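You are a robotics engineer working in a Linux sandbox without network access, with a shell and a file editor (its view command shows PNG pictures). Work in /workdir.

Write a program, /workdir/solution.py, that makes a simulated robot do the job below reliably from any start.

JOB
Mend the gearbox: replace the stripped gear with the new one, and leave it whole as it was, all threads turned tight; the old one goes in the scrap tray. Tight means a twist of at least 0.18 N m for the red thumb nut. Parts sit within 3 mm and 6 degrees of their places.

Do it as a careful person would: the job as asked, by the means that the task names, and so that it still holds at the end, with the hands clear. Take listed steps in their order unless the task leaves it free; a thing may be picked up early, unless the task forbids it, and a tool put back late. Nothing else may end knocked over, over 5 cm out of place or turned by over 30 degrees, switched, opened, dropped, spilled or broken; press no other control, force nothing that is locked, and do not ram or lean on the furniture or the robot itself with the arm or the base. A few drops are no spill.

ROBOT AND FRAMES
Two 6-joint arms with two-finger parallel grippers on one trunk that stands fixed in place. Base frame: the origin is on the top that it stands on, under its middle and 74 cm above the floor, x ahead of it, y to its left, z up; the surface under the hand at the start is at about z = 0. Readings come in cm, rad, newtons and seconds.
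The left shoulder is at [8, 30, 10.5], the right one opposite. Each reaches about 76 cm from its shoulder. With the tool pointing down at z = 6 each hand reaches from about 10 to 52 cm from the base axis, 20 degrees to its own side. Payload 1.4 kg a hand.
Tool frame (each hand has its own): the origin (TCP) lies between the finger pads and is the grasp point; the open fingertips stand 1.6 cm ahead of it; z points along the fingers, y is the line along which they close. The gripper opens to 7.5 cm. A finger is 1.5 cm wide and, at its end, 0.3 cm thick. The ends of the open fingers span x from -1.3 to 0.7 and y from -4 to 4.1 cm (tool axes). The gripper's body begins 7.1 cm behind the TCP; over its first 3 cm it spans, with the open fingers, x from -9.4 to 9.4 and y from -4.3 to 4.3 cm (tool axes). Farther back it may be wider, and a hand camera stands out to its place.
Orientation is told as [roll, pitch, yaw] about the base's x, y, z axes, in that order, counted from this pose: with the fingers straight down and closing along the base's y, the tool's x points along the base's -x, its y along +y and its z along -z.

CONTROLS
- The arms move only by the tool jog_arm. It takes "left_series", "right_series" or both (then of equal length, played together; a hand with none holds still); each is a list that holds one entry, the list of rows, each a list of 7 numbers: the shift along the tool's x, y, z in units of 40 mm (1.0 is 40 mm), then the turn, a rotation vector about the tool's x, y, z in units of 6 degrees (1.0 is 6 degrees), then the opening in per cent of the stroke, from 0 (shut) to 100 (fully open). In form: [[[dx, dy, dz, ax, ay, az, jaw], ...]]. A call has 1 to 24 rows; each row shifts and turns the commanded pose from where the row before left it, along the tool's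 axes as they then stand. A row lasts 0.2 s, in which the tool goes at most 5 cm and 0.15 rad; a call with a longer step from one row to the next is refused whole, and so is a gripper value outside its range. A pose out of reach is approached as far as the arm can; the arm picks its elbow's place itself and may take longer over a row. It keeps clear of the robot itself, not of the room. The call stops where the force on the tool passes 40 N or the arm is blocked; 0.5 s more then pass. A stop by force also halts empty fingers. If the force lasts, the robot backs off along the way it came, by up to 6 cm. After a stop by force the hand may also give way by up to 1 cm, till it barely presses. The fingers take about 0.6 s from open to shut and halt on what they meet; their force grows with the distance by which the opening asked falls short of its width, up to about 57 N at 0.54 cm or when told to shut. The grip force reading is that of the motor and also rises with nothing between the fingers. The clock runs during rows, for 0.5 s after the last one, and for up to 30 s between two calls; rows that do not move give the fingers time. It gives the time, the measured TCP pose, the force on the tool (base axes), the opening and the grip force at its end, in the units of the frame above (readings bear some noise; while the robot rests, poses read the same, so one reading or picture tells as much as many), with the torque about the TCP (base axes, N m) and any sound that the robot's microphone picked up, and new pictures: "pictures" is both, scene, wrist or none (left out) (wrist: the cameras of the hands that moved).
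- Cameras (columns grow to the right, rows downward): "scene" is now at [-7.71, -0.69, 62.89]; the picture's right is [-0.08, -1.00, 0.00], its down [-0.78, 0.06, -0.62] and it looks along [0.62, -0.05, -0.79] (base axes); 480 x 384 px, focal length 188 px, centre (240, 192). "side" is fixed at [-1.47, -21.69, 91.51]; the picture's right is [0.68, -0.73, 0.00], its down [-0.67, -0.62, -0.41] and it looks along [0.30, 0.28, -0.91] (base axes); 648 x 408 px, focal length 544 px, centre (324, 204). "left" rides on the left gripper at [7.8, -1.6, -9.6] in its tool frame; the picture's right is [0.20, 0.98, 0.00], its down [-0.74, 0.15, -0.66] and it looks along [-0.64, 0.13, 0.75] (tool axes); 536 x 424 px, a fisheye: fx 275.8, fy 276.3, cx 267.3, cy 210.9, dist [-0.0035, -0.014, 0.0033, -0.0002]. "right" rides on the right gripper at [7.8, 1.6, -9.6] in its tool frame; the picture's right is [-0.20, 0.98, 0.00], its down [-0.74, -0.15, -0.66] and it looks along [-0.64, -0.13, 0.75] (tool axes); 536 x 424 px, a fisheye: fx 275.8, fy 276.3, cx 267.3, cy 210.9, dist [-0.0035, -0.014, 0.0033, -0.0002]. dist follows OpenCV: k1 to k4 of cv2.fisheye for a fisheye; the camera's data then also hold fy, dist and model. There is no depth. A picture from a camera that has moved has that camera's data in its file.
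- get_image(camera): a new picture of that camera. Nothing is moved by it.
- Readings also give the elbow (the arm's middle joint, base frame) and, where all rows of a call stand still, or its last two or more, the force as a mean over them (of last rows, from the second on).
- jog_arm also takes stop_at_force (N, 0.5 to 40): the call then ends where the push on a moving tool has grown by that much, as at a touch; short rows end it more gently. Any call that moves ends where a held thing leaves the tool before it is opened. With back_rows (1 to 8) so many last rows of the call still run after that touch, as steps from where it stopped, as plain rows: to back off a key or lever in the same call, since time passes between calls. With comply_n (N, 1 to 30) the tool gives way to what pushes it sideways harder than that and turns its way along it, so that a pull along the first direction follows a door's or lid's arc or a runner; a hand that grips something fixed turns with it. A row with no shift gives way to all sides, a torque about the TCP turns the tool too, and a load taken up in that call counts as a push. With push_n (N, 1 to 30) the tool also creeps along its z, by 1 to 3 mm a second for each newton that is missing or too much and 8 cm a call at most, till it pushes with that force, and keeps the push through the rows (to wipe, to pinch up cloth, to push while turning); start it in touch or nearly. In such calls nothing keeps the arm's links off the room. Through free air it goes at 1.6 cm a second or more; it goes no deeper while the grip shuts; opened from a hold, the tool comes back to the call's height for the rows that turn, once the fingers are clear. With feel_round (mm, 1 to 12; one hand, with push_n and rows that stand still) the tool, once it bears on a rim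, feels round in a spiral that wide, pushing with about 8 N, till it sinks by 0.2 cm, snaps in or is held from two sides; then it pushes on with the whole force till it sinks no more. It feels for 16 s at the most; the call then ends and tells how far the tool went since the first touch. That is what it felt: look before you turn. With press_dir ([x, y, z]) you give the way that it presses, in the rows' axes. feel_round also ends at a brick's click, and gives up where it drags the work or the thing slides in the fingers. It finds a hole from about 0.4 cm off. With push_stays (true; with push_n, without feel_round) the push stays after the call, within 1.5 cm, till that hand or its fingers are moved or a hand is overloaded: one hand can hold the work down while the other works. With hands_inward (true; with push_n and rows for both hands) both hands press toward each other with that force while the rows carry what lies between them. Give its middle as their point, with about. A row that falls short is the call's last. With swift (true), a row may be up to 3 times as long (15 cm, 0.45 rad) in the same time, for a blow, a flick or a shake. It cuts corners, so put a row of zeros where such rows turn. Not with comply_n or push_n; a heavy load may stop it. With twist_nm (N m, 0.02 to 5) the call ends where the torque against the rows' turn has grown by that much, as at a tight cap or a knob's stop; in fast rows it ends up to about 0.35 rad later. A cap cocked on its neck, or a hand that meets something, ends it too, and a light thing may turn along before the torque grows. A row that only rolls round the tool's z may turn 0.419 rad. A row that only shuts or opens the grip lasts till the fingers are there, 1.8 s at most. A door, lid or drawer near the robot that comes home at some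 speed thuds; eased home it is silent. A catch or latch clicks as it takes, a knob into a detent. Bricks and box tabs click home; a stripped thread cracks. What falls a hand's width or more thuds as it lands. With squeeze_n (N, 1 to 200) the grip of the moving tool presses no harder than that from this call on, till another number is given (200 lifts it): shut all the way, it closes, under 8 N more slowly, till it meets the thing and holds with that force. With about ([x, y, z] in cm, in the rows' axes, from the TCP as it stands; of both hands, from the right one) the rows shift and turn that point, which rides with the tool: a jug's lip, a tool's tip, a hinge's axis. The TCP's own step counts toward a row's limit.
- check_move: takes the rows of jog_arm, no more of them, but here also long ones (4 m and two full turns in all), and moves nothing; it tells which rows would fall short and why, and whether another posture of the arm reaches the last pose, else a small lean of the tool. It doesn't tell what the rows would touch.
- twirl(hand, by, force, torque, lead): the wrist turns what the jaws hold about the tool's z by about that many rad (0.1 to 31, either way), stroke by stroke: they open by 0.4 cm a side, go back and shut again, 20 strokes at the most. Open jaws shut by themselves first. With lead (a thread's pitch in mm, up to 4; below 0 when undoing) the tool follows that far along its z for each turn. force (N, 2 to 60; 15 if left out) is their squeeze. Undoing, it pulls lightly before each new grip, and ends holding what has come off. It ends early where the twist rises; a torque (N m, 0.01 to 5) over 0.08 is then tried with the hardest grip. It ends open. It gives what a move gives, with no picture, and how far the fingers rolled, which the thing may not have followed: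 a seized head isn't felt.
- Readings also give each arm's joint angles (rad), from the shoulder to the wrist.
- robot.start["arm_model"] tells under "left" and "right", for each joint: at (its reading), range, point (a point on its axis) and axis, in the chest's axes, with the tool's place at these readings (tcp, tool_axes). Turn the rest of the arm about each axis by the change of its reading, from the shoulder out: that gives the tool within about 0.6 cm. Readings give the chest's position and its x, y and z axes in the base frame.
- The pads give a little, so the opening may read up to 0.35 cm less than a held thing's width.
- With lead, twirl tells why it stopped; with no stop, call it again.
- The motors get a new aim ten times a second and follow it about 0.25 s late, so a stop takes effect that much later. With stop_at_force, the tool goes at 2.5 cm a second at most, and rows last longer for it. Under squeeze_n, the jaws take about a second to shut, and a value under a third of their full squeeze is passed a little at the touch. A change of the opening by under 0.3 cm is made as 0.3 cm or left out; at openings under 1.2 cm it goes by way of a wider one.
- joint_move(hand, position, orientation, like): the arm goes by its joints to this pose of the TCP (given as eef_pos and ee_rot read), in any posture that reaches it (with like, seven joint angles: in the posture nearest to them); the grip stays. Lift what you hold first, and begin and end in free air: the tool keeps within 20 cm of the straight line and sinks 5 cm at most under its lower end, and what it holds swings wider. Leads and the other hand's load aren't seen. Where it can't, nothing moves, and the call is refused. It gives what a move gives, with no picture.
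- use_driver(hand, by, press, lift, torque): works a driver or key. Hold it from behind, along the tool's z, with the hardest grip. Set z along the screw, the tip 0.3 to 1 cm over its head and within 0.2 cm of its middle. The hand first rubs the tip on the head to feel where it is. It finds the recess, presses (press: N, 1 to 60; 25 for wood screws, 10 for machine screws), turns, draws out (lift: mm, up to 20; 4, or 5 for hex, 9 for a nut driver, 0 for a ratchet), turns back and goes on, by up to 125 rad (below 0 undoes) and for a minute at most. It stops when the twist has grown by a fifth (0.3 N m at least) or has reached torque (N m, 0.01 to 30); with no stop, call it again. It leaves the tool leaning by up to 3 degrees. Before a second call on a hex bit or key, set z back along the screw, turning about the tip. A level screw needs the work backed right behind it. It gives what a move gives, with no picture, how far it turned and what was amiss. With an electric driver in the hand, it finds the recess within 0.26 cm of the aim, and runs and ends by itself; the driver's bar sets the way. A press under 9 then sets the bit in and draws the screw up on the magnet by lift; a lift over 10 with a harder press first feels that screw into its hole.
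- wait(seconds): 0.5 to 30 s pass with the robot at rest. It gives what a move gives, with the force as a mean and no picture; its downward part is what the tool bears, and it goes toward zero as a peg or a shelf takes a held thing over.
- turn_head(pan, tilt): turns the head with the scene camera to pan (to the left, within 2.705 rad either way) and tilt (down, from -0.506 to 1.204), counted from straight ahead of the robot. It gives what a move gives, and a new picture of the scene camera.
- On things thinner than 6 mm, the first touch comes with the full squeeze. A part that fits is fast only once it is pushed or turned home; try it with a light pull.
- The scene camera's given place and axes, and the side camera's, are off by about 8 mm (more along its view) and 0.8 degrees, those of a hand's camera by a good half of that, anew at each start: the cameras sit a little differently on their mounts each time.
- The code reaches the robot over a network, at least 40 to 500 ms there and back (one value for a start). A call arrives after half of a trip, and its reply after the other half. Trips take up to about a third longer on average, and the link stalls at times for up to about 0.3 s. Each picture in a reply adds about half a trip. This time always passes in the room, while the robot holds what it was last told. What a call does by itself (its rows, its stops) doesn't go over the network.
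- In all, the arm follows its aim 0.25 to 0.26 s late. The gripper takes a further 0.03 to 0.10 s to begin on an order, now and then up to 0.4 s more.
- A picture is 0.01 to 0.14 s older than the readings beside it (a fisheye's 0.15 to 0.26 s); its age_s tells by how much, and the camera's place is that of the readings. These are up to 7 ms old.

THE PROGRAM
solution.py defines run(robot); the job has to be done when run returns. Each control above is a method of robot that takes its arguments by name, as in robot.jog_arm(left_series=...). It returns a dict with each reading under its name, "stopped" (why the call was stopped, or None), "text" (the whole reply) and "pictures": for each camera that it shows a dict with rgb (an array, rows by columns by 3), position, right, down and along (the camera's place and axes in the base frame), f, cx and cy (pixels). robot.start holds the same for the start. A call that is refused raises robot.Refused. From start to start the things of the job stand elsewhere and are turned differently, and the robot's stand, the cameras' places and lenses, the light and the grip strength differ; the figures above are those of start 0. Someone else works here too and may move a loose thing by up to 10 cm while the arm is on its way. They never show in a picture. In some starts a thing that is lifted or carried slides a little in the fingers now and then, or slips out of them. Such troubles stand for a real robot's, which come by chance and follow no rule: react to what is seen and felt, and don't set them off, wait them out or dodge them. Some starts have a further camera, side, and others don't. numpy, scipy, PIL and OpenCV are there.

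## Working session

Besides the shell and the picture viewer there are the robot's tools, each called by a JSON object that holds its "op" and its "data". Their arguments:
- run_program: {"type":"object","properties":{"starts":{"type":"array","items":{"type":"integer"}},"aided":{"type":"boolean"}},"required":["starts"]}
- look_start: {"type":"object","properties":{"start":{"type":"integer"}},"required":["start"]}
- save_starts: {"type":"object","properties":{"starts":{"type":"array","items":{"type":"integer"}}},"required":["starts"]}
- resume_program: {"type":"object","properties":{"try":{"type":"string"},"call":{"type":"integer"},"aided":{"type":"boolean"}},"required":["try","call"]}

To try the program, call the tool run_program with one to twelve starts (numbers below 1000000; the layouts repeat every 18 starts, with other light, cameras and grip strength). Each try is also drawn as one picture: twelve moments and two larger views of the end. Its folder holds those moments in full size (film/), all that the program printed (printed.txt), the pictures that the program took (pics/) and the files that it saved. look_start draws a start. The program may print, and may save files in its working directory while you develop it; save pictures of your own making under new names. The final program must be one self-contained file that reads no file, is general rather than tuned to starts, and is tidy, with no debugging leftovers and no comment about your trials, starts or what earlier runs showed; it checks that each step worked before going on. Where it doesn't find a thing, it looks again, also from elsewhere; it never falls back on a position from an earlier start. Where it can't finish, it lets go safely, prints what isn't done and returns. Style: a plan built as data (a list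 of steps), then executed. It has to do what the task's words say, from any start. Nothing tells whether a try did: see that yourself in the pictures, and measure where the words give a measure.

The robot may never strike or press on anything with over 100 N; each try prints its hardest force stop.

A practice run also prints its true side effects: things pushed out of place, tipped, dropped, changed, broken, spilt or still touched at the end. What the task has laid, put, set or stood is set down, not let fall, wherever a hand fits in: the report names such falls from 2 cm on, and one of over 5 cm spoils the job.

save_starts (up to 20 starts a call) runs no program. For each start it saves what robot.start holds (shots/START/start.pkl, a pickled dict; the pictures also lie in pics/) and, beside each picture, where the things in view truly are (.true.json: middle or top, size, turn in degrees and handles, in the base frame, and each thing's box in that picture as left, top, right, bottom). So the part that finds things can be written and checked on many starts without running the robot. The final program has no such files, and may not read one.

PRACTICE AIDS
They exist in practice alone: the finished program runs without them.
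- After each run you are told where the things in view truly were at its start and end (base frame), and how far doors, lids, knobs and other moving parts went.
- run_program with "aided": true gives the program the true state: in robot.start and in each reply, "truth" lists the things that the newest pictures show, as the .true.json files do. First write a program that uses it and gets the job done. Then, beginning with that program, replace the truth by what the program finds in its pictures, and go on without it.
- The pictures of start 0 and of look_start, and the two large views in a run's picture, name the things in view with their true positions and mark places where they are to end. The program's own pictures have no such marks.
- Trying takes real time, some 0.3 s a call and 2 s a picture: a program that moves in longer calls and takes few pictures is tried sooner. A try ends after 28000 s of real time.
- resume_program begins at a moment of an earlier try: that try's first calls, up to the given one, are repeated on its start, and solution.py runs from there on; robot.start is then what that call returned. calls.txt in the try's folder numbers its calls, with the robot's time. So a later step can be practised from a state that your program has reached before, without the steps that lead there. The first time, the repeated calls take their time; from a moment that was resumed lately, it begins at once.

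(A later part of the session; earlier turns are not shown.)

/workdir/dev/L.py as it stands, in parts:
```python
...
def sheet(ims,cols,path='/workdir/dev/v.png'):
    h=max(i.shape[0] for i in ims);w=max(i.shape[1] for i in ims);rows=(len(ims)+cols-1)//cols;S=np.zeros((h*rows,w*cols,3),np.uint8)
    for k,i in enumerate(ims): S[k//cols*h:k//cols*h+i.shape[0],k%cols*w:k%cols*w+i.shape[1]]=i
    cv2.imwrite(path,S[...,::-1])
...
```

{"op": "run_program", "data": {"starts": [54,55,56,57,58,59,60,61,62,63,64,65]}}

```text
start 54: the program ran to its end; ended at 1336 s after 688 calls; force stops 0; side effects: none; picture: runs/038_start54/film.png
truly, at the start (base frame, cm): gearbox case middle [20.2, 0.3, 3.2], turned -89.0 degrees; small gear middle [20.1, 5.1, 3.9], turned -89.0 degrees; large gear middle [20.3, -3.4, 3.9], turned -89.0 degrees; new gear middle [26.1, -26.0, 1.6], turned -102.0 degrees; gearbox cover middle [20.2, 0.3, 6.4], turned -89.0 degrees; red thumb nut middle [20.0, 8.7, 6.4], turned -89.0 degrees; red thumb nut middle [20.5, -8.1, 6.4], turned -89.0 degrees; stripped gear middle [20.4, 1.5, 3.9], turned -80.0 degrees; scrap tray top [29.7, 20.9, 0.4], turned -113.0 degrees; scrap tray middle [29.7, 20.9, 1.6], turned -113.0 degrees; blue spares tray middle [27.8, -33.0, 0.5], turned -110.0 degrees; green plug middle [26.0, 43.2, 0.7], turned 180.0 degrees; blue plug middle [20.7, 43.4, 0.7], turned -180.0 degrees; gearbox leaflet middle [56.7, -5.5, 13.3], turned -94.0 degrees; yellow plug middle [15.5, 43.2, 0.7], turned 180.0 degrees; shirt basket middle [34.0, -63.2, 4.0], turned 180.0 degrees
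truly, at the end (base frame, cm): gearbox case middle [20.2, 0.3, 3.2], turned -89.0 degrees; small gear middle [20.1, 5.1, 3.9], turned -89.0 degrees; large gear middle [20.3, -3.4, 3.9], turned -89.0 degrees; new gear middle [20.2, 1.5, 3.9], turned -64.0 degrees; gearbox cover middle [20.2, 0.4, 6.3], turned -89.0 degrees; red thumb nut middle [20.0, 8.7, 6.4], turned -87.0 degrees; red thumb nut middle [20.4, -8.1, 6.4], turned -114.0 degrees; stripped gear middle [29.6, 21.2, 1.6], turned -1.0 degrees; scrap tray top [29.7, 20.9, 0.4], turned -113.0 degrees; blue spares tray middle [27.8, -33.0, 0.5], turned -110.0 degrees; scrap tray middle [29.7, 20.9, 1.6], turned -113.0 degrees; green plug middle [26.0, 43.2, 0.7], turned 180.0 degrees; blue plug middle [20.7, 43.4, 0.7], turned -180.0 degrees; yellow plug middle [15.5, 43.2, 0.7], turned 180.0 degrees; teal club t-shirt middle [33.1, -64.2, 3.9], its own corners (two of the hem, then the upper outer ends) [[41.2, -64.7, 0.6], [33.6, -66.5, 0.5], [31.5, -54.4, 0.5], [39.2, -71.5, 0.7]], the middle of its top edge [23.9, -58.9, 0.6], 17% lying open; shirt basket middle [34.0, -63.2, 4.0], turned 180.0 degrees
The right nut is tight at 0.39 N m.
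The left nut is tight at 0.40 N m.
The gearbox is mended.

start 55: the program ran to its end; ended at 1337 s after 713 calls; force stops 0; side effects: none; picture: runs/038_start55/film.png
truly, at the start (base frame, cm): gearbox case middle [21.0, -3.2, 3.2], turned -86.0 degrees; small gear middle [20.7, 1.6, 3.9], turned -86.0 degrees; large gear middle [21.3, -6.9, 3.9], turned -86.0 degrees; new gear middle [26.2, -25.4, 1.6], turned -78.0 degrees; gearbox cover middle [21.0, -3.2, 6.4], turned -86.0 degrees; red thumb nut middle [20.5, 5.2, 6.4], turned -86.0 degrees; red thumb nut middle [21.6, -11.6, 6.4], turned -86.0 degrees; stripped gear middle [21.1, -2.0, 3.9], turned -78.0 degrees; scrap tray top [24.0, 23.1, 0.4], turned -101.0 degrees; blue spares tray middle [30.6, -31.1, 0.5], turned -86.0 degrees; scrap tray middle [24.0, 23.1, 1.6], turned -101.0 degrees; green plug middle [26.0, 43.2, 0.7], turned 180.0 degrees; blue plug middle [20.7, 43.4, 0.7], turned -180.0 degrees; gearbox leaflet middle [56.4, 1.7, 13.3], turned -99.0 degrees; shirt basket middle [34.0, -63.2, 4.0], turned 180.0 degrees; teal club t-shirt middle [33.1, -64.2, 3.9], its own corners (two of the hem, then the upper outer ends) [[41.2, -64.7, 0.6], [33.6, -66.5, 0.5], [31.5, -54.4, 0.5], [39.2, -71.5, 0.7]], the middle of its top edge [23.9, -58.9, 0.6], 17% lying open
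truly, at the end (base frame, cm): gearbox case middle [21.1, -3.2, 3.2], turned -87.0 degrees; small gear middle [20.8, 1.6, 3.9], turned -87.0 degrees; large gear middle [21.3, -6.9, 3.9], turned -87.0 degrees; new gear middle [21.0, -2.1, 3.9], turned -46.0 degrees; gearbox cover middle [21.0, -3.2, 6.3], turned -87.0 degrees; red thumb nut middle [20.6, 5.2, 6.4], turned -97.0 degrees; red thumb nut middle [21.5, -11.6, 6.4], turned 2.0 degrees; stripped gear middle [24.2, 23.3, 1.6], turned -5.0 degrees; scrap tray top [24.0, 23.1, 0.4], turned -101.0 degrees; blue spares tray middle [30.6, -31.1, 0.5], turned -86.0 degrees; scrap tray middle [24.0, 23.1, 1.6], turned -101.0 degrees; green plug middle [26.0, 43.2, 0.7], turned 180.0 degrees; blue plug middle [20.7, 43.4, 0.7], turned -180.0 degrees; yellow plug middle [15.5, 43.2, 0.7], turned 180.0 degrees; teal club t-shirt middle [33.1, -64.2, 3.9], its own corners (two of the hem, then the upper outer ends) [[41.2, -64.7, 0.6], [33.6, -66.5, 0.5], [31.5, -54.4, 0.5], [39.2, -71.5, 0.7]], the middle of its top edge [23.9, -58.9, 0.6], 17% lying open; shirt basket middle [34.0, -63.2, 4.0], turned 180.0 degrees
The right nut is tight at 0.42 N m.
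The left nut is tight at 0.45 N m.
The gearbox is mended.

start 56: the program ran to its end; ended at 1429 s after 678 calls; force stops 0; side effects: none; picture: runs/038_start56/film.png
truly, at the start (base frame, cm): gearbox case middle [25.5, -2.4, 3.2], turned -102.0 degrees; small gear middle [26.5, 2.3, 3.9], turned -102.0 degrees; large gear middle [24.7, -6.0, 3.9], turned -102.0 degrees; new gear middle [25.5, -29.0, 1.6], turned -82.0 degrees; gearbox cover middle [25.5, -2.4, 6.4], turned -102.0 degrees; red thumb nut middle [27.3, 5.8, 6.4], turned -102.0 degrees; red thumb nut middle [23.6, -10.6, 6.4], turned -102.0 degrees; stripped gear middle [25.8, -1.3, 3.9], turned -94.0 degrees; scrap tray top [28.5, 22.1, 0.4], turned -55.0 degrees; blue spares tray middle [29.5, -35.0, 0.5], turned -90.0 degrees; scrap tray middle [28.5, 22.1, 1.6], turned -55.0 degrees; green plug middle [26.0, 43.2, 0.7], turned 180.0 degrees; gearbox leaflet middle [55.2, -12.7, 13.3], turned -82.0 degrees; blue plug middle [20.7, 43.4, 0.7], turned -180.0 degrees; shirt basket middle [34.0, -63.2, 4.0], turned 180.0 degrees; teal club t-shirt middle [33.1, -64.2, 3.9], its own corners (two of the hem, then the upper outer ends) [[41.2, -64.7, 0.6], [33.6, -66.5, 0.5], [31.5, -54.4, 0.5], [39.2, -71.5, 0.7]], the middle of its top edge [23.9, -58.9, 0.6], 17% lying open
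truly, at the end (base frame, cm): gearbox case middle [25.3, -2.3, 3.2], turned -103.0 degrees; small gear middle [26.4, 2.3, 3.9], turned -103.0 degrees; large gear middle [24.5, -5.9, 3.9], turned -102.0 degrees; new gear middle [25.6, -1.2, 3.9], turned -63.0 degrees; gearbox cover middle [25.3, -2.3, 6.3], turned -102.0 degrees; red thumb nut middle [27.2, 5.9, 6.4], turned -92.0 degrees; red thumb nut middle [23.5, -10.5, 6.4], turned -35.0 degrees; stripped gear middle [28.8, 22.3, 1.6], turned -138.0 degrees; scrap tray top [28.5, 22.1, 0.4], turned -55.0 degrees; blue spares tray middle [29.5, -35.0, 0.5], turned -90.0 degrees; scrap tray middle [28.5, 22.1, 1.6], turned -55.0 degrees; green plug middle [26.0, 43.2, 0.7], turned 180.0 degrees; blue plug middle [20.7, 43.4, 0.7], turned -180.0 degrees; yellow plug middle [15.5, 43.2, 0.7], turned 180.0 degrees; gearbox leaflet middle [55.2, -12.7, 13.3], turned -82.0 degrees; teal club t-shirt middle [33.1, -64.2, 3.9], its own corners (two of the hem, then the upper outer ends) [[41.2, -64.7, 0.6], [33.6, -66.5, 0.5], [31.5, -54.4, 0.5], [39.2, -71.5, 0.7]], the middle of its top edge [23.9, -58.9, 0.6], 17% lying open
truly, parts that move: pizza box front wall turns from 90 (shut) to 0 (open) degrees: -0 at the start, -0 to -0 on the way, -0 at the end; pizza box inner wall turns from 90 (shut) to 0 (open) degrees: 0 at the start, 0 to 0 on the way, 0 at the end
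The right nut is tight at 0.45 N m.
The left nut is tight at 0.42 N m.
The gearbox is mended.

start 57: the program ran to its end; ended at 1307 s after 690 calls; force stops 0; side effects: none; picture: runs/038_start57/film.png
truly, at the start (base frame, cm): gearbox case middle [25.1, -2.9, 3.2], turned -86.0 degrees; small gear middle [24.7, 1.9, 3.9], turned -86.0 degrees; large gear middle [25.3, -6.6, 3.9], turned -86.0 degrees; new gear middle [18.7, -24.2, 1.6], turned -80.0 degrees; gearbox cover middle [25.1, -2.9, 6.4], turned -86.0 degrees; red thumb nut middle [24.5, 5.5, 6.4], turned -86.0 degrees; red thumb nut middle [25.6, -11.3, 6.4], turned -86.0 degrees; stripped gear middle [25.1, -1.7, 3.9], turned -78.0 degrees; scrap tray top [21.7, 20.6, 0.4], turned -97.0 degrees; blue spares tray middle [22.9, -30.1, 0.5], turned -88.0 degrees; gearbox leaflet middle [47.9, -8.7, 13.3], turned -85.0 degrees; scrap tray middle [21.7, 20.6, 1.6], turned -97.0 degrees; green plug middle [21.0, 43.2, 0.7], turned 180.0 degrees; yellow plug middle [10.5, 43.2, 0.7], turned 180.0 degrees; shirt basket middle [29.0, -63.2, 4.0], turned 180.0 degrees; teal club t-shirt middle [28.1, -64.2, 3.9], its own corners (two of the hem, then the upper outer ends) [[36.2, -64.7, 0.6], [28.6, -66.5, 0.5], [26.5, -54.4, 0.5], [34.2, -71.5, 0.7]], the middle of its top edge [18.9, -58.9, 0.6], 17% lying open
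truly, at the end (base frame, cm): gearbox case middle [25.1, -2.9, 3.2], turned -86.0 degrees; small gear middle [24.8, 1.9, 3.9], turned -86.0 degrees; large gear middle [25.4, -6.5, 3.9], turned -86.0 degrees; new gear middle [25.0, -1.7, 3.9], turned -13.0 degrees; gearbox cover middle [25.2, -2.9, 6.3], turned -86.0 degrees; red thumb nut middle [24.6, 5.5, 6.4], turned -1.0 degrees; red thumb nut middle [25.7, -11.2, 6.4], turned -79.0 degrees; stripped gear middle [21.7, 21.1, 1.6], turned 1.0 degrees; scrap tray top [21.7, 20.6, 0.4], turned -97.0 degrees; blue spares tray middle [22.9, -30.1, 0.5], turned -88.0 degrees; scrap tray middle [21.7, 20.6, 1.6], turned -97.0 degrees; green plug middle [21.0, 43.2, 0.7], turned 180.0 degrees; gearbox leaflet middle [47.9, -8.7, 13.3], turned -85.0 degrees; shirt basket middle [29.0, -63.2, 4.0], turned 180.0 degrees; teal club t-shirt middle [28.1, -64.2, 3.9], its own corners (two of the hem, then the upper outer ends) [[36.2, -64.7, 0.6], [28.6, -66.5, 0.5], [26.5, -54.4, 0.5], [34.2, -71.5, 0.7]], the middle of its top edge [18.9, -58.9, 0.6], 17% lying open
The right nut is tight at 0.50 N m.
The left nut is tight at 0.45 N m.
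The gearbox is mended.

start 58: the program ran to its end; ended at 1238 s after 699 calls; force stops 0; side effects: none; picture: runs/038_start58/film.png
truly, at the start (base frame, cm): gearbox case middle [23.7, -2.3, 3.2], turned -147.0 degrees; small gear middle [27.7, 0.4, 3.9], turned -147.0 degrees; large gear middle [20.6, -4.3, 3.9], turned -147.0 degrees; new gear middle [26.6, -27.4, 1.6], turned -91.0 degrees; gearbox cover middle [23.7, -2.3, 6.4], turned -147.0 degrees; red thumb nut middle [30.7, 2.4, 6.4], turned -147.0 degrees; red thumb nut middle [16.7, -6.9, 6.4], turned -147.0 degrees; stripped gear middle [24.8, -1.7, 3.9], turned -138.0 degrees; scrap tray top [26.4, 18.9, 0.4], turned -100.0 degrees; blue spares tray middle [29.6, -33.9, 0.5], turned -99.0 degrees; scrap tray middle [26.4, 18.9, 1.6], turned -100.0 degrees; green plug middle [26.0, 43.2, 0.7], turned 180.0 degrees; gearbox leaflet middle [55.0, -9.9, 13.3], turned -96.0 degrees; blue plug middle [20.7, 43.4, 0.7], turned -180.0 degrees; shirt basket middle [34.0, -63.2, 4.0], turned 180.0 degrees; teal club t-shirt middle [33.1, -64.2, 3.9], its own corners (two of the hem, then the upper outer ends) [[41.2, -64.7, 0.6], [33.6, -66.5, 0.5], [31.5, -54.4, 0.5], [39.2, -71.5, 0.7]], the middle of its top edge [23.9, -58.9, 0.6], 17% lying open
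truly, at the end (base frame, cm): gearbox case middle [23.8, -2.3, 3.2], turned -146.0 degrees; small gear middle [27.7, 0.3, 3.9], turned -146.0 degrees; large gear middle [20.7, -4.4, 3.9], turned -146.0 degrees; new gear middle [24.7, -1.7, 3.9], turned -89.0 degrees; gearbox cover middle [23.8, -2.3, 6.3], turned -146.0 degrees; red thumb nut middle [30.7, 2.3, 6.4], turned -163.0 degrees; red thumb nut middle [16.8, -7.0, 6.4], turned -70.0 degrees; stripped gear middle [26.8, 19.1, 1.6], turned -132.0 degrees; scrap tray top [26.4, 18.9, 0.4], turned -100.0 degrees; blue spares tray middle [29.6, -33.9, 0.5], turned -99.0 degrees; scrap tray middle [26.4, 18.9, 1.6], turned -100.0 degrees; green plug middle [26.0, 43.2, 0.7], turned 180.0 degrees; blue plug middle [20.7, 43.4, 0.7], turned -180.0 degrees; yellow plug middle [15.5, 43.2, 0.7], turned 180.0 degrees; gearbox leaflet middle [55.0, -9.9, 13.3], turned -96.0 degrees; teal club t-shirt middle [33.1, -64.2, 3.9], its own corners (two of the hem, then the upper outer ends) [[41.2, -64.7, 0.6], [33.6, -66.5, 0.5], [31.5, -54.4, 0.5], [39.2, -71.5, 0.7]], the middle of its top edge [23.9, -58.9, 0.6], 17% lying open
The right nut is tight at 0.43 N m.
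The left nut is tight at 0.36 N m.
The gearbox is mended.

start 59: the program ran to its end; ended at 1559 s after 804 calls; force stops 0; side effects: none; picture: runs/038_start59/film.png
truly, at the start (base frame, cm): gearbox case middle [30.6, 0.4, 3.2], turned -115.0 degrees; small gear middle [32.6, 4.7, 3.9], turned -115.0 degrees; large gear middle [29.0, -3.0, 3.9], turned -115.0 degrees; new gear middle [26.1, -20.0, 1.6], turned -83.0 degrees; gearbox cover middle [30.6, 0.4, 6.4], turned -115.0 degrees; red thumb nut middle [34.1, 8.0, 6.4], turned -115.0 degrees; red thumb nut middle [27.0, -7.3, 6.4], turned -115.0 degrees; stripped gear middle [31.2, 1.4, 3.9], turned -107.0 degrees; scrap tray top [28.3, 24.3, 0.4], turned -115.0 degrees; blue spares tray middle [30.0, -26.2, 0.5], turned -92.0 degrees; scrap tray middle [28.3, 24.3, 1.6], turned -115.0 degrees; green plug middle [26.0, 48.2, 0.7], turned 180.0 degrees; blue plug middle [20.7, 48.4, 0.7], turned -180.0 degrees; shirt basket middle [34.0, -58.2, 4.0], turned 180.0 degrees; teal club t-shirt middle [33.1, -59.2, 3.9], its own corners (two of the hem, then the upper outer ends) [[41.2, -59.7, 0.6], [33.6, -61.5, 0.5], [31.5, -49.4, 0.5], [39.2, -66.5, 0.7]], the middle of its top edge [23.9, -53.9, 0.6], 17% lying open; yellow plug middle [15.5, 48.2, 0.7], turned 180.0 degrees
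truly, at the end (base frame, cm): gearbox case middle [30.6, 0.4, 3.2], turned -115.0 degrees; small gear middle [32.7, 4.7, 3.9], turned -115.0 degrees; large gear middle [29.1, -3.0, 3.9], turned -115.0 degrees; new gear middle [31.1, 1.4, 3.9], turned -59.0 degrees; gearbox cover middle [30.6, 0.5, 6.3], turned -115.0 degrees; red thumb nut middle [34.2, 8.0, 6.4], turned -139.0 degrees; red thumb nut middle [27.1, -7.2, 6.4], turned -123.0 degrees; stripped gear middle [28.5, 24.6, 1.6], turned -122.0 degrees; scrap tray top [28.3, 24.3, 0.4], turned -115.0 degrees; scrap tray middle [28.3, 24.3, 1.6], turned -115.0 degrees; blue spares tray middle [30.0, -26.2, 0.5], turned -92.0 degrees; green plug middle [26.0, 48.2, 0.7], turned 180.0 degrees; blue plug middle [20.7, 48.4, 0.7], turned -180.0 degrees; yellow plug middle [15.5, 48.2, 0.7], turned 180.0 degrees; teal club t-shirt middle [33.1, -59.2, 3.9], its own corners (two of the hem, then the upper outer ends) [[41.2, -59.7, 0.6], [33.6, -61.5, 0.5], [31.5, -49.4, 0.5], [39.2, -66.5, 0.7]], the middle of its top edge [23.9, -53.9, 0.6], 17% lying open; shirt basket middle [34.0, -58.2, 4.0], turned 180.0 degrees
Attempt 1 to fit the cover failed: the cover is not on its seat.
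Attempt 2 to fit the cover failed: the cover does not show on its seat.
The right nut is tight at 0.35 N m.
The left nut is tight at 0.40 N m.
The gearbox is mended.

start 60: the program ran to its end; ended at 1308 s after 683 calls; force stops 0; side effects: none; picture: runs/038_start60/film.png
truly, at the start (base frame, cm): gearbox case middle [15.8, -5.4, 3.2], turned -116.0 degrees; small gear middle [17.9, -1.1, 3.9], turned -116.0 degrees; large gear middle [14.2, -8.8, 3.9], turned -116.0 degrees; new gear middle [22.9, -28.9, 1.6], turned -81.0 degrees; gearbox cover middle [15.8, -5.4, 6.4], turned -116.0 degrees; red thumb nut middle [19.4, 2.1, 6.4], turned -116.0 degrees; red thumb nut middle [12.1, -13.0, 6.4], turned -116.0 degrees; stripped gear middle [16.4, -4.4, 3.9], turned -108.0 degrees; scrap tray top [28.4, 18.7, 0.4], turned -122.0 degrees; blue spares tray middle [27.0, -34.9, 0.5], turned -89.0 degrees; scrap tray middle [28.4, 18.7, 1.6], turned -122.0 degrees; green plug middle [26.0, 43.2, 0.7], turned 180.0 degrees; blue plug middle [20.7, 43.4, 0.7], turned -180.0 degrees; gearbox leaflet middle [54.1, 4.6, 13.3], turned -105.0 degrees; shirt basket middle [34.0, -63.2, 4.0], turned 180.0 degrees; teal club t-shirt middle [33.1, -64.2, 3.9], its own corners (two of the hem, then the upper outer ends) [[41.2, -64.7, 0.6], [33.6, -66.5, 0.5], [31.5, -54.4, 0.5], [39.2, -71.5, 0.7]], the middle of its top edge [23.9, -58.9, 0.6], 17% lying open
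truly, at the end (base frame, cm): gearbox case middle [15.7, -5.4, 3.2], turned -115.0 degrees; small gear middle [17.7, -1.1, 3.9], turned -122.0 degrees; large gear middle [14.1, -8.8, 3.9], turned -119.0 degrees; new gear middle [16.1, -4.4, 3.9], turned -5.0 degrees; gearbox cover middle [15.7, -5.4, 6.3], turned -115.0 degrees; red thumb nut middle [19.2, 2.2, 6.4], turned -61.0 degrees; red thumb nut middle [12.1, -13.1, 6.4], turned -27.0 degrees; stripped gear middle [28.5, 18.9, 1.6], turned -128.0 degrees; scrap tray top [28.4, 18.7, 0.4], turned -122.0 degrees; blue spares tray middle [27.0, -34.9, 0.5], turned -89.0 degrees; scrap tray middle [28.4, 18.7, 1.6], turned -122.0 degrees; green plug middle [26.0, 43.2, 0.7], turned 180.0 degrees; blue plug middle [20.7, 43.4, 0.7], turned -180.0 degrees; teal club t-shirt middle [33.1, -64.2, 3.9], its own corners (two of the hem, then the upper outer ends) [[41.2, -64.7, 0.6], [33.6, -66.5, 0.5], [31.5, -54.4, 0.5], [39.2, -71.5, 0.7]], the middle of its top edge [23.9, -58.9, 0.6], 17% lying open; shirt basket middle [34.0, -63.2, 4.0], turned 180.0 degrees; gearbox leaflet middle [54.1, 4.6, 13.3], turned -105.0 degrees
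The right nut is tight at 0.38 N m.
The left nut is tight at 0.42 N m.
The gearbox is mended.

start 61: the program ran to its end; ended at 1279 s after 704 calls; force stops 0; side effects: none; picture: runs/038_start61/film.png
truly, at the start (base frame, cm): gearbox case middle [21.0, -4.6, 3.2], turned -115.0 degrees; small gear middle [23.0, -0.2, 3.9], turned -115.0 degrees; large gear middle [19.5, -7.9, 3.9], turned -115.0 degrees; new gear middle [23.1, -25.5, 1.6], turned -79.0 degrees; gearbox cover middle [21.0, -4.6, 6.4], turned -115.0 degrees; red thumb nut middle [24.6, 3.0, 6.4], turned -115.0 degrees; red thumb nut middle [17.5, -12.2, 6.4], turned -115.0 degrees; stripped gear middle [21.6, -3.6, 3.9], turned -107.0 degrees; scrap tray top [27.4, 19.6, 0.4], turned -101.0 degrees; blue spares tray middle [27.3, -31.3, 0.5], turned -87.0 degrees; scrap tray middle [27.4, 19.6, 1.6], turned -101.0 degrees; green plug middle [26.0, 43.2, 0.7], turned 180.0 degrees; blue plug middle [20.7, 43.4, 0.7], turned -180.0 degrees; gearbox leaflet middle [55.2, 5.3, 13.3], turned -90.0 degrees; shirt basket middle [34.0, -63.2, 4.0], turned 180.0 degrees; teal club t-shirt middle [33.1, -64.2, 3.9], its own corners (two of the hem, then the upper outer ends) [[41.2, -64.7, 0.6], [33.6, -66.5, 0.5], [31.5, -54.4, 0.5], [39.2, -71.5, 0.7]], the middle of its top edge [23.9, -58.9, 0.6], 17% lying open
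truly, at the end (base frame, cm): gearbox case middle [20.9, -4.6, 3.2], turned -115.0 degrees; small gear middle [23.0, -0.2, 3.9], turned -115.0 degrees; large gear middle [19.4, -7.9, 3.9], turned -115.0 degrees; new gear middle [21.4, -3.5, 3.9], turned -59.0 degrees; gearbox cover middle [20.8, -4.6, 6.3], turned -115.0 degrees; red thumb nut middle [24.5, 3.0, 6.4], turned -130.0 degrees; red thumb nut middle [17.3, -12.2, 6.4], turned -32.0 degrees; stripped gear middle [27.7, 19.6, 1.6], turned -140.0 degrees; scrap tray top [27.4, 19.6, 0.4], turned -101.0 degrees; blue spares tray middle [27.3, -31.3, 0.5], turned -87.0 degrees; scrap tray middle [27.4, 19.6, 1.6], turned -101.0 degrees; green plug middle [26.0, 43.2, 0.7], turned 180.0 degrees; blue plug middle [20.7, 43.4, 0.7], turned -180.0 degrees; yellow plug middle [15.5, 43.2, 0.7], turned 180.0 degrees; shirt basket middle [34.0, -63.2, 4.0], turned 180.0 degrees; teal club t-shirt middle [33.1, -64.2, 3.9], its own corners (two of the hem, then the upper outer ends) [[41.2, -64.7, 0.6], [33.6, -66.5, 0.5], [31.5, -54.4, 0.5], [39.2, -71.5, 0.7]], the middle of its top edge [23.9, -58.9, 0.6], 17% lying open
The right nut is tight at 0.39 N m.
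The left nut is tight at 0.44 N m.
The gearbox is mended.

start 62: the program ran to its end; ended at 1479 s after 775 calls; force stops 0; side effects: none; picture: runs/038_start62/film.png
truly, at the start (base frame, cm): gearbox case middle [33.3, -4.0, 3.2], turned -82.0 degrees; small gear middle [32.7, 0.8, 3.9], turned -82.0 degrees; large gear middle [33.8, -7.6, 3.9], turned -82.0 degrees; new gear middle [23.6, -28.9, 1.6], turned -86.0 degrees; gearbox cover middle [33.3, -4.0, 6.4], turned -82.0 degrees; red thumb nut middle [32.2, 4.3, 6.4], turned -82.0 degrees; red thumb nut middle [34.4, -12.3, 6.4], turned -82.0 degrees; stripped gear middle [33.3, -2.8, 3.9], turned -74.0 degrees; scrap tray top [27.9, 17.8, 0.4], turned -96.0 degrees; blue spares tray middle [27.1, -35.2, 0.5], turned -94.0 degrees; scrap tray middle [27.9, 17.8, 1.6], turned -96.0 degrees; green plug middle [26.0, 43.2, 0.7], turned 180.0 degrees; blue plug middle [20.7, 43.4, 0.7], turned -180.0 degrees; gearbox leaflet middle [53.2, -3.9, 13.3], turned -89.0 degrees; yellow plug middle [15.5, 43.2, 0.7], turned 180.0 degrees; shirt basket middle [34.0, -63.2, 4.0], turned 180.0 degrees
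truly, at the end (base frame, cm): gearbox case middle [33.5, -3.9, 3.2], turned -83.0 degrees; small gear middle [33.0, 0.8, 3.9], turned -83.0 degrees; large gear middle [34.0, -7.6, 3.9], turned -83.0 degrees; new gear middle [33.4, -2.8, 3.9], turned -43.0 degrees; gearbox cover middle [33.6, -3.9, 6.3], turned -83.0 degrees; red thumb nut middle [32.5, 4.4, 6.4], turned -96.0 degrees; red thumb nut middle [34.5, -12.3, 6.4], turned -77.0 degrees; stripped gear middle [28.2, 17.9, 1.6], turned -13.0 degrees; scrap tray top [27.9, 17.8, 0.4], turned -96.0 degrees; blue spares tray middle [27.1, -35.2, 0.5], turned -94.0 degrees; scrap tray middle [27.9, 17.8, 1.6], turned -96.0 degrees; green plug middle [26.0, 43.2, 0.7], turned 180.0 degrees; blue plug middle [20.7, 43.4, 0.7], turned -180.0 degrees; yellow plug middle [15.5, 43.2, 0.7], turned 180.0 degrees; teal club t-shirt middle [33.1, -64.2, 3.9], its own corners (two of the hem, then the upper outer ends) [[41.2, -64.7, 0.6], [33.6, -66.5, 0.5], [31.5, -54.4, 0.5], [39.2, -71.5, 0.7]], the middle of its top edge [23.9, -58.9, 0.6], 17% lying open; shirt basket middle [34.0, -63.2, 4.0], turned 180.0 degrees
Attempt 1 to fit the cover failed: the cover is not on its seat.
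The right nut is tight at 0.36 N m.
The left nut is tight at 0.38 N m.
The gearbox is mended.

start 63: the program ran to its end; ended at 1274 s after 679 calls; force stops 0; side effects: none; picture: runs/038_start63/film.png
truly, at the start (base frame, cm): gearbox case middle [19.2, -4.1, 3.2], turned -111.0 degrees; small gear middle [20.9, 0.4, 3.9], turned -111.0 degrees; large gear middle [17.9, -7.6, 3.9], turned -111.0 degrees; new gear middle [25.8, -27.3, 1.6], turned -81.0 degrees; gearbox cover middle [19.2, -4.1, 6.4], turned -111.0 degrees; red thumb nut middle [22.2, 3.8, 6.4], turned -111.0 degrees; red thumb nut middle [16.2, -11.9, 6.4], turned -111.0 degrees; stripped gear middle [19.7, -3.0, 3.9], turned -103.0 degrees; scrap tray top [29.2, 16.9, 0.4], turned -90.0 degrees; blue spares tray middle [29.9, -33.2, 0.5], turned -89.0 degrees; scrap tray middle [29.2, 16.9, 1.6], turned -90.0 degrees; green plug middle [26.0, 43.2, 0.7], turned 180.0 degrees; blue plug middle [20.7, 43.4, 0.7], turned -180.0 degrees; yellow plug middle [15.5, 43.2, 0.7], turned 180.0 degrees; gearbox leaflet middle [57.2, 0.3, 13.3], turned -93.0 degrees; shirt basket middle [34.0, -63.2, 4.0], turned 180.0 degrees
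truly, at the end (base frame, cm): gearbox case middle [19.1, -4.1, 3.2], turned -110.0 degrees; small gear middle [20.7, 0.4, 3.9], turned -110.0 degrees; large gear middle [17.8, -7.6, 3.9], turned -110.0 degrees; new gear middle [19.5, -3.0, 3.9], turned -37.0 degrees; gearbox cover middle [19.2, -4.1, 6.3], turned -111.0 degrees; red thumb nut middle [22.0, 3.8, 6.4], turned -120.0 degrees; red thumb nut middle [16.1, -12.0, 6.4], turned 10.0 degrees; stripped gear middle [29.7, 16.8, 1.6], turned -142.0 degrees; scrap tray top [29.2, 16.9, 0.4], turned -90.0 degrees; blue spares tray middle [29.9, -33.2, 0.5], turned -89.0 degrees; green plug middle [26.0, 43.2, 0.7], turned 180.0 degrees; scrap tray middle [29.2, 16.9, 1.6], turned -90.0 degrees; blue plug middle [20.7, 43.4, 0.7], turned -180.0 degrees; yellow plug middle [15.5, 43.2, 0.7], turned 180.0 degrees; teal club t-shirt middle [33.1, -64.2, 3.9], its own corners (two of the hem, then the upper outer ends) [[41.2, -64.7, 0.6], [33.6, -66.5, 0.5], [31.5, -54.4, 0.5], [39.2, -71.5, 0.7]], the middle of its top edge [23.9, -58.9, 0.6], 17% lying open; shirt basket middle [34.0, -63.2, 4.0], turned 180.0 degrees
The right nut is tight at 0.38 N m.
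The left nut is tight at 0.47 N m.
The gearbox is mended.

start 64: the program ran to its end; ended at 1350 s after 729 calls; force stops 0; side effects: none; picture: runs/038_start64/film.png
truly, at the start (base frame, cm): gearbox case middle [28.5, -3.9, 3.2], turned -108.0 degrees; small gear middle [30.0, 0.6, 3.9], turned -108.0 degrees; large gear middle [27.4, -7.4, 3.9], turned -108.0 degrees; new gear middle [24.5, -29.7, 1.6], turned -78.0 degrees; gearbox cover middle [28.5, -3.9, 6.4], turned -108.0 degrees; red thumb nut middle [31.2, 4.1, 6.4], turned -108.0 degrees; red thumb nut middle [25.9, -11.9, 6.4], turned -108.0 degrees; stripped gear middle [29.0, -2.9, 3.9], turned -100.0 degrees; scrap tray top [23.6, 21.1, 0.4], turned -72.0 degrees; blue spares tray middle [28.9, -35.4, 0.5], turned -86.0 degrees; scrap tray middle [23.6, 21.1, 1.6], turned -72.0 degrees; green plug middle [26.0, 43.2, 0.7], turned 180.0 degrees; blue plug middle [20.7, 43.4, 0.7], turned -180.0 degrees; gearbox leaflet middle [52.1, 4.7, 13.3], turned -95.0 degrees; shirt basket middle [34.0, -63.2, 4.0], turned 180.0 degrees; teal club t-shirt middle [33.1, -64.2, 3.9], its own corners (two of the hem, then the upper outer ends) [[41.2, -64.7, 0.6], [33.6, -66.5, 0.5], [31.5, -54.4, 0.5], [39.2, -71.5, 0.7]], the middle of its top edge [23.9, -58.9, 0.6], 17% lying open
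truly, at the end (base frame, cm): gearbox case middle [28.6, -3.9, 3.2], turned -108.0 degrees; small gear middle [30.0, 0.6, 3.9], turned -108.0 degrees; large gear middle [27.4, -7.4, 3.9], turned -108.0 degrees; new gear middle [28.9, -2.8, 3.9], turned -33.0 degrees; gearbox cover middle [28.5, -4.0, 6.3], turned -108.0 degrees; red thumb nut middle [31.2, 4.1, 6.4], turned -120.0 degrees; red thumb nut middle [25.9, -11.9, 6.4], turned 19.0 degrees; stripped gear middle [23.8, 21.0, 1.6], turned -140.0 degrees; scrap tray top [23.6, 21.1, 0.4], turned -72.0 degrees; blue spares tray middle [28.9, -35.4, 0.5], turned -86.0 degrees; scrap tray middle [23.6, 21.1, 1.6], turned -72.0 degrees; green plug middle [26.0, 43.2, 0.7], turned 180.0 degrees; blue plug middle [20.7, 43.4, 0.7], turned -180.0 degrees; yellow plug middle [15.5, 43.2, 0.7], turned 180.0 degrees; gearbox leaflet middle [52.1, 4.7, 13.3], turned -95.0 degrees; shirt basket middle [34.0, -63.2, 4.0], turned 180.0 degrees
Attempt 1 to screw the right nut on tight failed: the right nut is not where it was.
The right nut is tight at 0.40 N m.
The left nut is tight at 0.50 N m.
The gearbox is mended.

start 65: the program ran to its end; ended at 1214 s after 682 calls; force stops 0; side effects: none; picture: runs/038_start65/film.png
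truly, at the start (base frame, cm): gearbox case middle [25.2, 3.0, 3.2], turned -96.0 degrees; small gear middle [25.7, 7.8, 3.9], turned -96.0 degrees; large gear middle [24.9, -0.7, 3.9], turned -96.0 degrees; new gear middle [25.1, -21.9, 1.6], turned -92.0 degrees; gearbox cover middle [25.2, 3.0, 6.4], turned -96.0 degrees; red thumb nut middle [26.0, 11.4, 6.4], turned -96.0 degrees; red thumb nut middle [24.4, -5.4, 6.4], turned -96.0 degrees; stripped gear middle [25.5, 4.1, 3.9], turned -87.0 degrees; scrap tray top [23.8, 28.0, 0.4], turned -121.0 degrees; blue spares tray middle [27.9, -28.5, 0.5], turned -101.0 degrees; scrap tray middle [23.8, 28.0, 1.6], turned -121.0 degrees; green plug middle [26.0, 48.2, 0.7], turned 180.0 degrees; gearbox leaflet middle [55.6, -5.6, 13.3], turned -78.0 degrees; blue plug middle [20.7, 48.4, 0.7], turned -180.0 degrees; shirt basket middle [34.0, -58.2, 4.0], turned 180.0 degrees; teal club t-shirt middle [33.1, -59.2, 3.9], its own corners (two of the hem, then the upper outer ends) [[41.2, -59.7, 0.6], [33.6, -61.5, 0.5], [31.5, -49.4, 0.5], [39.2, -66.5, 0.7]], the middle of its top edge [23.9, -53.9, 0.6], 17% lying open
truly, at the end (base frame, cm): gearbox case middle [25.2, 3.0, 3.2], turned -96.0 degrees; small gear middle [25.7, 7.8, 3.9], turned -96.0 degrees; large gear middle [24.8, -0.7, 3.9], turned -96.0 degrees; new gear middle [25.3, 4.1, 3.9], turned -87.0 degrees; gearbox cover middle [25.1, 3.1, 6.3], turned -95.0 degrees; red thumb nut middle [26.0, 11.4, 6.4], turned -7.0 degrees; red thumb nut middle [24.4, -5.4, 6.4], turned -86.0 degrees; stripped gear middle [23.7, 28.1, 1.6], turned -51.0 degrees; scrap tray top [23.8, 28.0, 0.4], turned -121.0 degrees; scrap tray middle [23.8, 28.0, 1.6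], turned -121.0 degrees; blue spares tray middle [27.9, -28.5, 0.5], turned -101.0 degrees; green plug middle [26.0, 48.2, 0.7], turned 180.0 degrees; blue plug middle [20.7, 48.4, 0.7], turned -180.0 degrees; yellow plug middle [15.5, 48.2, 0.7], turned 180.0 degrees; teal club t-shirt middle [33.1, -59.2, 3.9], its own corners (two of the hem, then the upper outer ends) [[41.2, -59.7, 0.6], [33.6, -61.5, 0.5], [31.5, -49.4, 0.5], [39.2, -66.5, 0.7]], the middle of its top edge [23.9, -53.9, 0.6], 17% lying open; shirt basket middle [34.0, -58.2, 4.0], turned 180.0 degrees
The right nut is tight at 0.41 N m.
The left nut is tight at 0.40 N m.
The gearbox is mended.
```

```bash
cd /workdir && cp dev/final038.py dev/fallback.py && ls runs/038_start59 runs/038_start59/pics | head -30; ls runs/038_start59/pics | wc -l; sed -n 335,345p runs/038_start59/calls.txt | cut -c1-250; python3 - <<'E'
import numpy as np
# case x,y,yaw | new gear | cover x,y,yaw | nut, nut | old gear | tray
D={54:(20.2,.3,-89,20.2,1.5,20.2,.4,-89,20.0,8.7,20.4,-8.1,29.6,21.2,29.7,20.9),
55:(21.1,-3.2,-87,21.0,-2.1,21.0,-3.2,-87,20.6,5.2,21.5,-11.6,24.2,23.3,24.0,23.1),
56:(25.3,-2.3,-103,25.6,-1.2,25.3,-2.3,-102,27.2,5.9,23.5,-10.5,28.8,22.3,28.5,22.1),
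57:(25.1,-2.9,-86,25.0,-1.7,25.2,-2.9,-86,24.6,5.5,25.7,-11.2,21.7,21.1,21.7,20.6),
58:(23.8,-2.3,-146,24.7,-1.7,23.8,-2.3,-146,30.7,2.3,16.8,-7.0,26.8,19.1,26.4,18.9),
59:(30.6,.4,-115,31.1,1.4,30.6,.5,-115,34.2,8.0,27.1,-7.2,28.5,24.6,28.3,24.3),
60:(15.7,-5.4,-115,16.1,-4.4,15.7,-5.4,-115,19.2,2.2,12.1,-13.1,28.5,18.9,28.4,18.7),
61:(20.9,-4.6,-115,21.4,-3.5,20.8,-4.6,-115,24.5,3.0,17.3,-12.2,27.7,19.6,27.4,19.6),
62:(33.5,-3.9,-83,33.4,-2.8,33.6,-3.9,-83,32.5,4.4,34.5,-12.3,28.2,17.9,27.9,17.8),
63:(19.1,-4.1,-110,19.5,-3.0,19.2,-4.1,-111,22.0,3.8,16.1,-12.0,29.7,16.8,29.2,16.9),
64:(28.6,-3.9,-108,28.9,-2.8,28.5,-4.0,-108,31.2,4.1,25.9,-11.9,23.8,21.0,23.6,21.1),
65:(25.2,3.0,-96,25.3,4.1,25.1,3.1,-95,26.0,11.4,24.4,-5.4,23.7,28.1,23.8,28.0)}
for s,d in D.items():
    d=np.array(d);c=d[:2];u=np.array([np.cos(np.radians(d[2])),np.sin(np.radians(d[2]))]);n=np.linalg.norm
    print(s,'mm: gear %.1f cover %.1f (%d deg) nuts %.1f %.1f | old gear from tray middle %.0f'%(10*n(d[3:5]-c+1.16*u),10*n(d[5:7]-c),d[7]-d[2],10*n(d[8:10]-c+8.4*u),10*n(d[10:12]-c-8.4*u),10*n(d[12:14]-d[14:16])))
E
```

```text
runs/038_start59:
calls.txt
film
film.png
pics
printed.txt
solution.py

runs/038_start59/pics:
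000_left.json
000_left.png
000_right.json
000_right.png
000_scene.json
000_scene.png
000_side.json
000_side.png
001_scene.json
001_scene.png
009_left.json
009_left.png
014_left.json
014_left.png
019_left.json
019_left.png
023_left.json
023_left.png
028_left.json
028_left.png
035_right.json
160
335 696.5 s jog_arm
336 699.7 s jog_arm
337 700.8 s jog_arm
338 702.0 s jog_arm
339 704.0 s jog_arm
340 705.3 s wait
341 705.7 s get_image
342 710.8 s jog_arm
343 712.0 s jog_arm
344 712.4 s check_move
345 716.6 s jog_arm
54 mm: gear 0.4 cover 1.0 (0 deg) nuts 0.5 0.5 | old gear from tray middle 3
55 mm: gear 0.7 cover 1.0 (0 deg) nuts 0.6 0.4 | old gear from tray middle 3
56 mm: gear 0.5 cover 0.0 (1 deg) nuts 0.2 0.9 | old gear from tray middle 4
57 mm: gear 0.5 cover 1.0 (0 deg) nuts 0.9 0.8 | old gear from tray middle 5
58 mm: gear 0.8 cover 0.0 (0 deg) nuts 1.2 0.4 | old gear from tray middle 4
59 mm: gear 0.5 cover 1.0 (0 deg) nuts 0.5 0.5 | old gear from tray middle 4
60 mm: gear 1.0 cover 0.0 (0 deg) nuts 0.5 1.0 | old gear from tray middle 2
61 mm: gear 0.5 cover 1.0 (0 deg) nuts 0.5 0.5 | old gear from tray middle 3
62 mm: gear 0.7 cover 1.0 (0 deg) nuts 0.4 0.7 | old gear from tray middle 3
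63 mm: gear 0.1 cover 1.0 (-1 deg) nuts 0.3 1.3 | old gear from tray middle 5
64 mm: gear 0.6 cover 1.4 (0 deg) nuts 0.1 1.0 | old gear from tray middle 2
65 mm: gear 0.6 cover 1.4 (1 deg) nuts 0.9 0.9 | old gear from tray middle 1
```

```bash
cd /workdir && for s in 59 62 64; do echo $s; ls runs/038_start$s/pics | grep png | awk -F_ '$1>330 && $1<520' | tr '\n' ' '; echo; done; cat runs/038_start59/pics/341_right.json
```

```text
59
332_left.png 340_left.png 346_right.png 349_right.png 355_right.png 359_right.png 361_right.png 366_right.png 388_right.png 394_left.png 397_left.png 404_left.png 408_left.png 410_left.png 416_left.png 426_left.png 432_left.png 435_left.png 444_left.png 448_left.png 450_left.png 461_left.png 471_left.png 476_left.png 479_left.png 485_left.png 489_left.png 491_left.png 497_left.png 504_left.png 512_left.png 518_right.png 
62
334_left.png 338_left.png 341_left.png 349_left.png 355_right.png 358_right.png 367_right.png 372_right.png 374_right.png 385_right.png 396_right.png 405_right.png 410_right.png 413_right.png 419_right.png 423_right.png 425_right.png 437_right.png 442_right.png 451_right.png 456_right.png 460_right.png 464_right.png 470_right.png 474_right.png 476_right.png 480_right.png 488_right.png 494_right.png 497_right.png 505_right.png 509_right.png 517_right.png 
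64
332_left.png 339_left.png 346_right.png 349_right.png 354_right.png 358_right.png 360_right.png 364_right.png 368_right.png 379_right.png 384_right.png 387_right.png 392_right.png 396_right.png 398_right.png 403_right.png 410_right.png 414_right.png 424_right.png 430_right.png 433_right.png 437_right.png 442_right.png 445_right.png 450_right.png 454_right.png 461_right.png 466_right.png 473_right.png 486_right.png 492_right.png cat: runs/038_start59/pics/341_right.json: No such file or directory
```

```bash
cd /workdir/dev && python3 - <<'E'
from L import *
ims=[]
for s,ps in ((59,('410_left','416_left','426_left','450_left','461_left','471_left')),(62,('425_right','437_right','442_right'))):
    for p in ps:
        im=cv2.imread(f'../runs/038_start{s}/pics/{p}.png')[:340,:,::-1].copy();cv2.putText(im,f'{s} {p}',(5,20),0,.6,(255,255,0),2);ims.append(im)
sheet(ims,3)
E
```

```text
(no output)
```

View /workdir/dev/v.png

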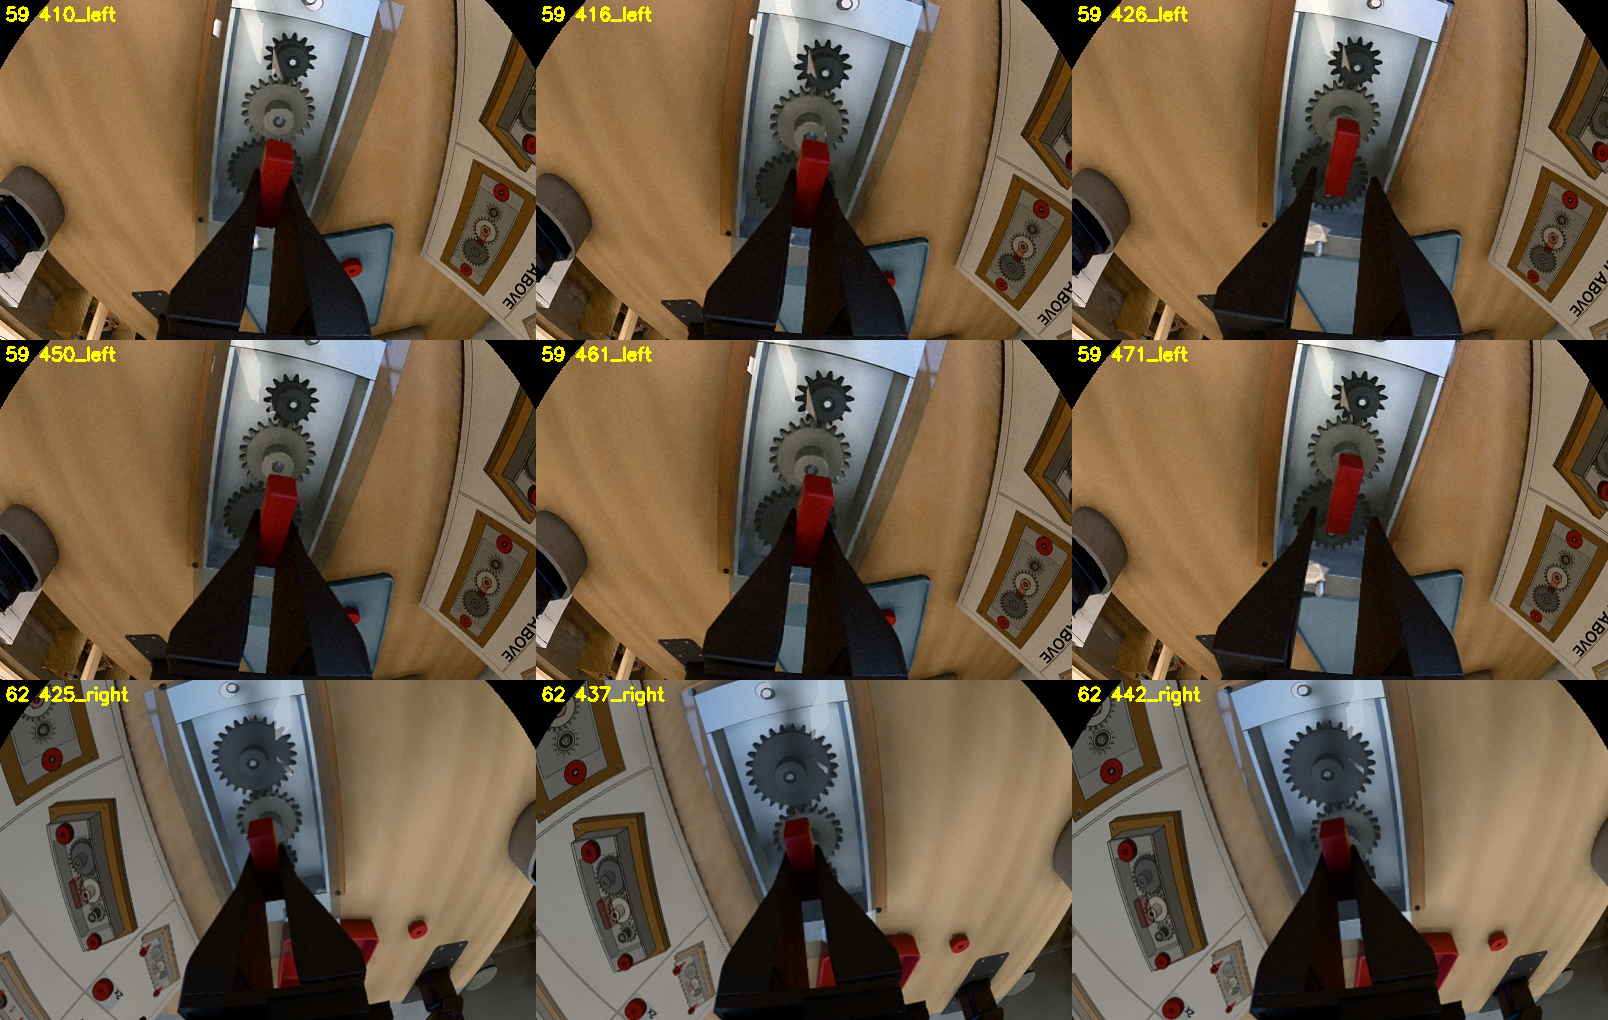

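```bash
cd /workdir/dev && python3 - <<'E'
from L import *
ims=[]
for s,ps in ((59,('426_left','471_left','512_left')),(62,('451_right','456_right','488_right'))):
    for p in ps:
        im=cv2.imread(f'../runs/038_start{s}/pics/{p}.png')[:280,130:400,::-1].copy();im=cv2.resize(im,None,fx=2.2,fy=2.2,interpolation=cv2.INTER_CUBIC);cv2.putText(im,f'{s} {p}',(5,20),0,.6,(255,255,0),2);ims.append(im)
sheet(ims,3)
E
sed -n 405,430p ../runs/038_start59/calls.txt | tr '\n' ';'; echo; cat ../runs/038_start59/pics/426_left.json
```

```text
405 801.6 s jog_arm;406 802.8 s jog_arm;407 804.0 s jog_arm;408 805.2 s jog_arm;409 806.4 s jog_arm;410 807.7 s jog_arm;411 809.0 s wait;412 809.3 s get_image;413 811.5 s jog_arm;414 812.7 s jog_arm;415 815.1 s jog_arm;416 817.5 s jog_arm;417 818.6 s jog_arm;418 819.8 s jog_arm;419 821.8 s jog_arm;420 823.1 s wait;421 823.5 s get_image;422 827.8 s jog_arm;423 828.1 s check_move;424 829.3 s jog_arm;425 830.6 s wait;426 830.9 s get_image;427 832.4 s jog_arm;428 833.8 s wait;429 834.1 s get_image;430 836.4 s jog_arm;
{"position": [31.78, 8.04, 20.12], "right": [0.9814, -0.1917, 0.0122], "down": [-0.1514, -0.733, 0.663], "along": [-0.1181, -0.6525, -0.7485], "f": 275.8, "cx": 267.3, "cy": 210.9, "fy": 276.3, "dist": [-0.0035, -0.014, 0.0033, -0.0002], "model": "fisheye", "age_s": 0.196}
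```

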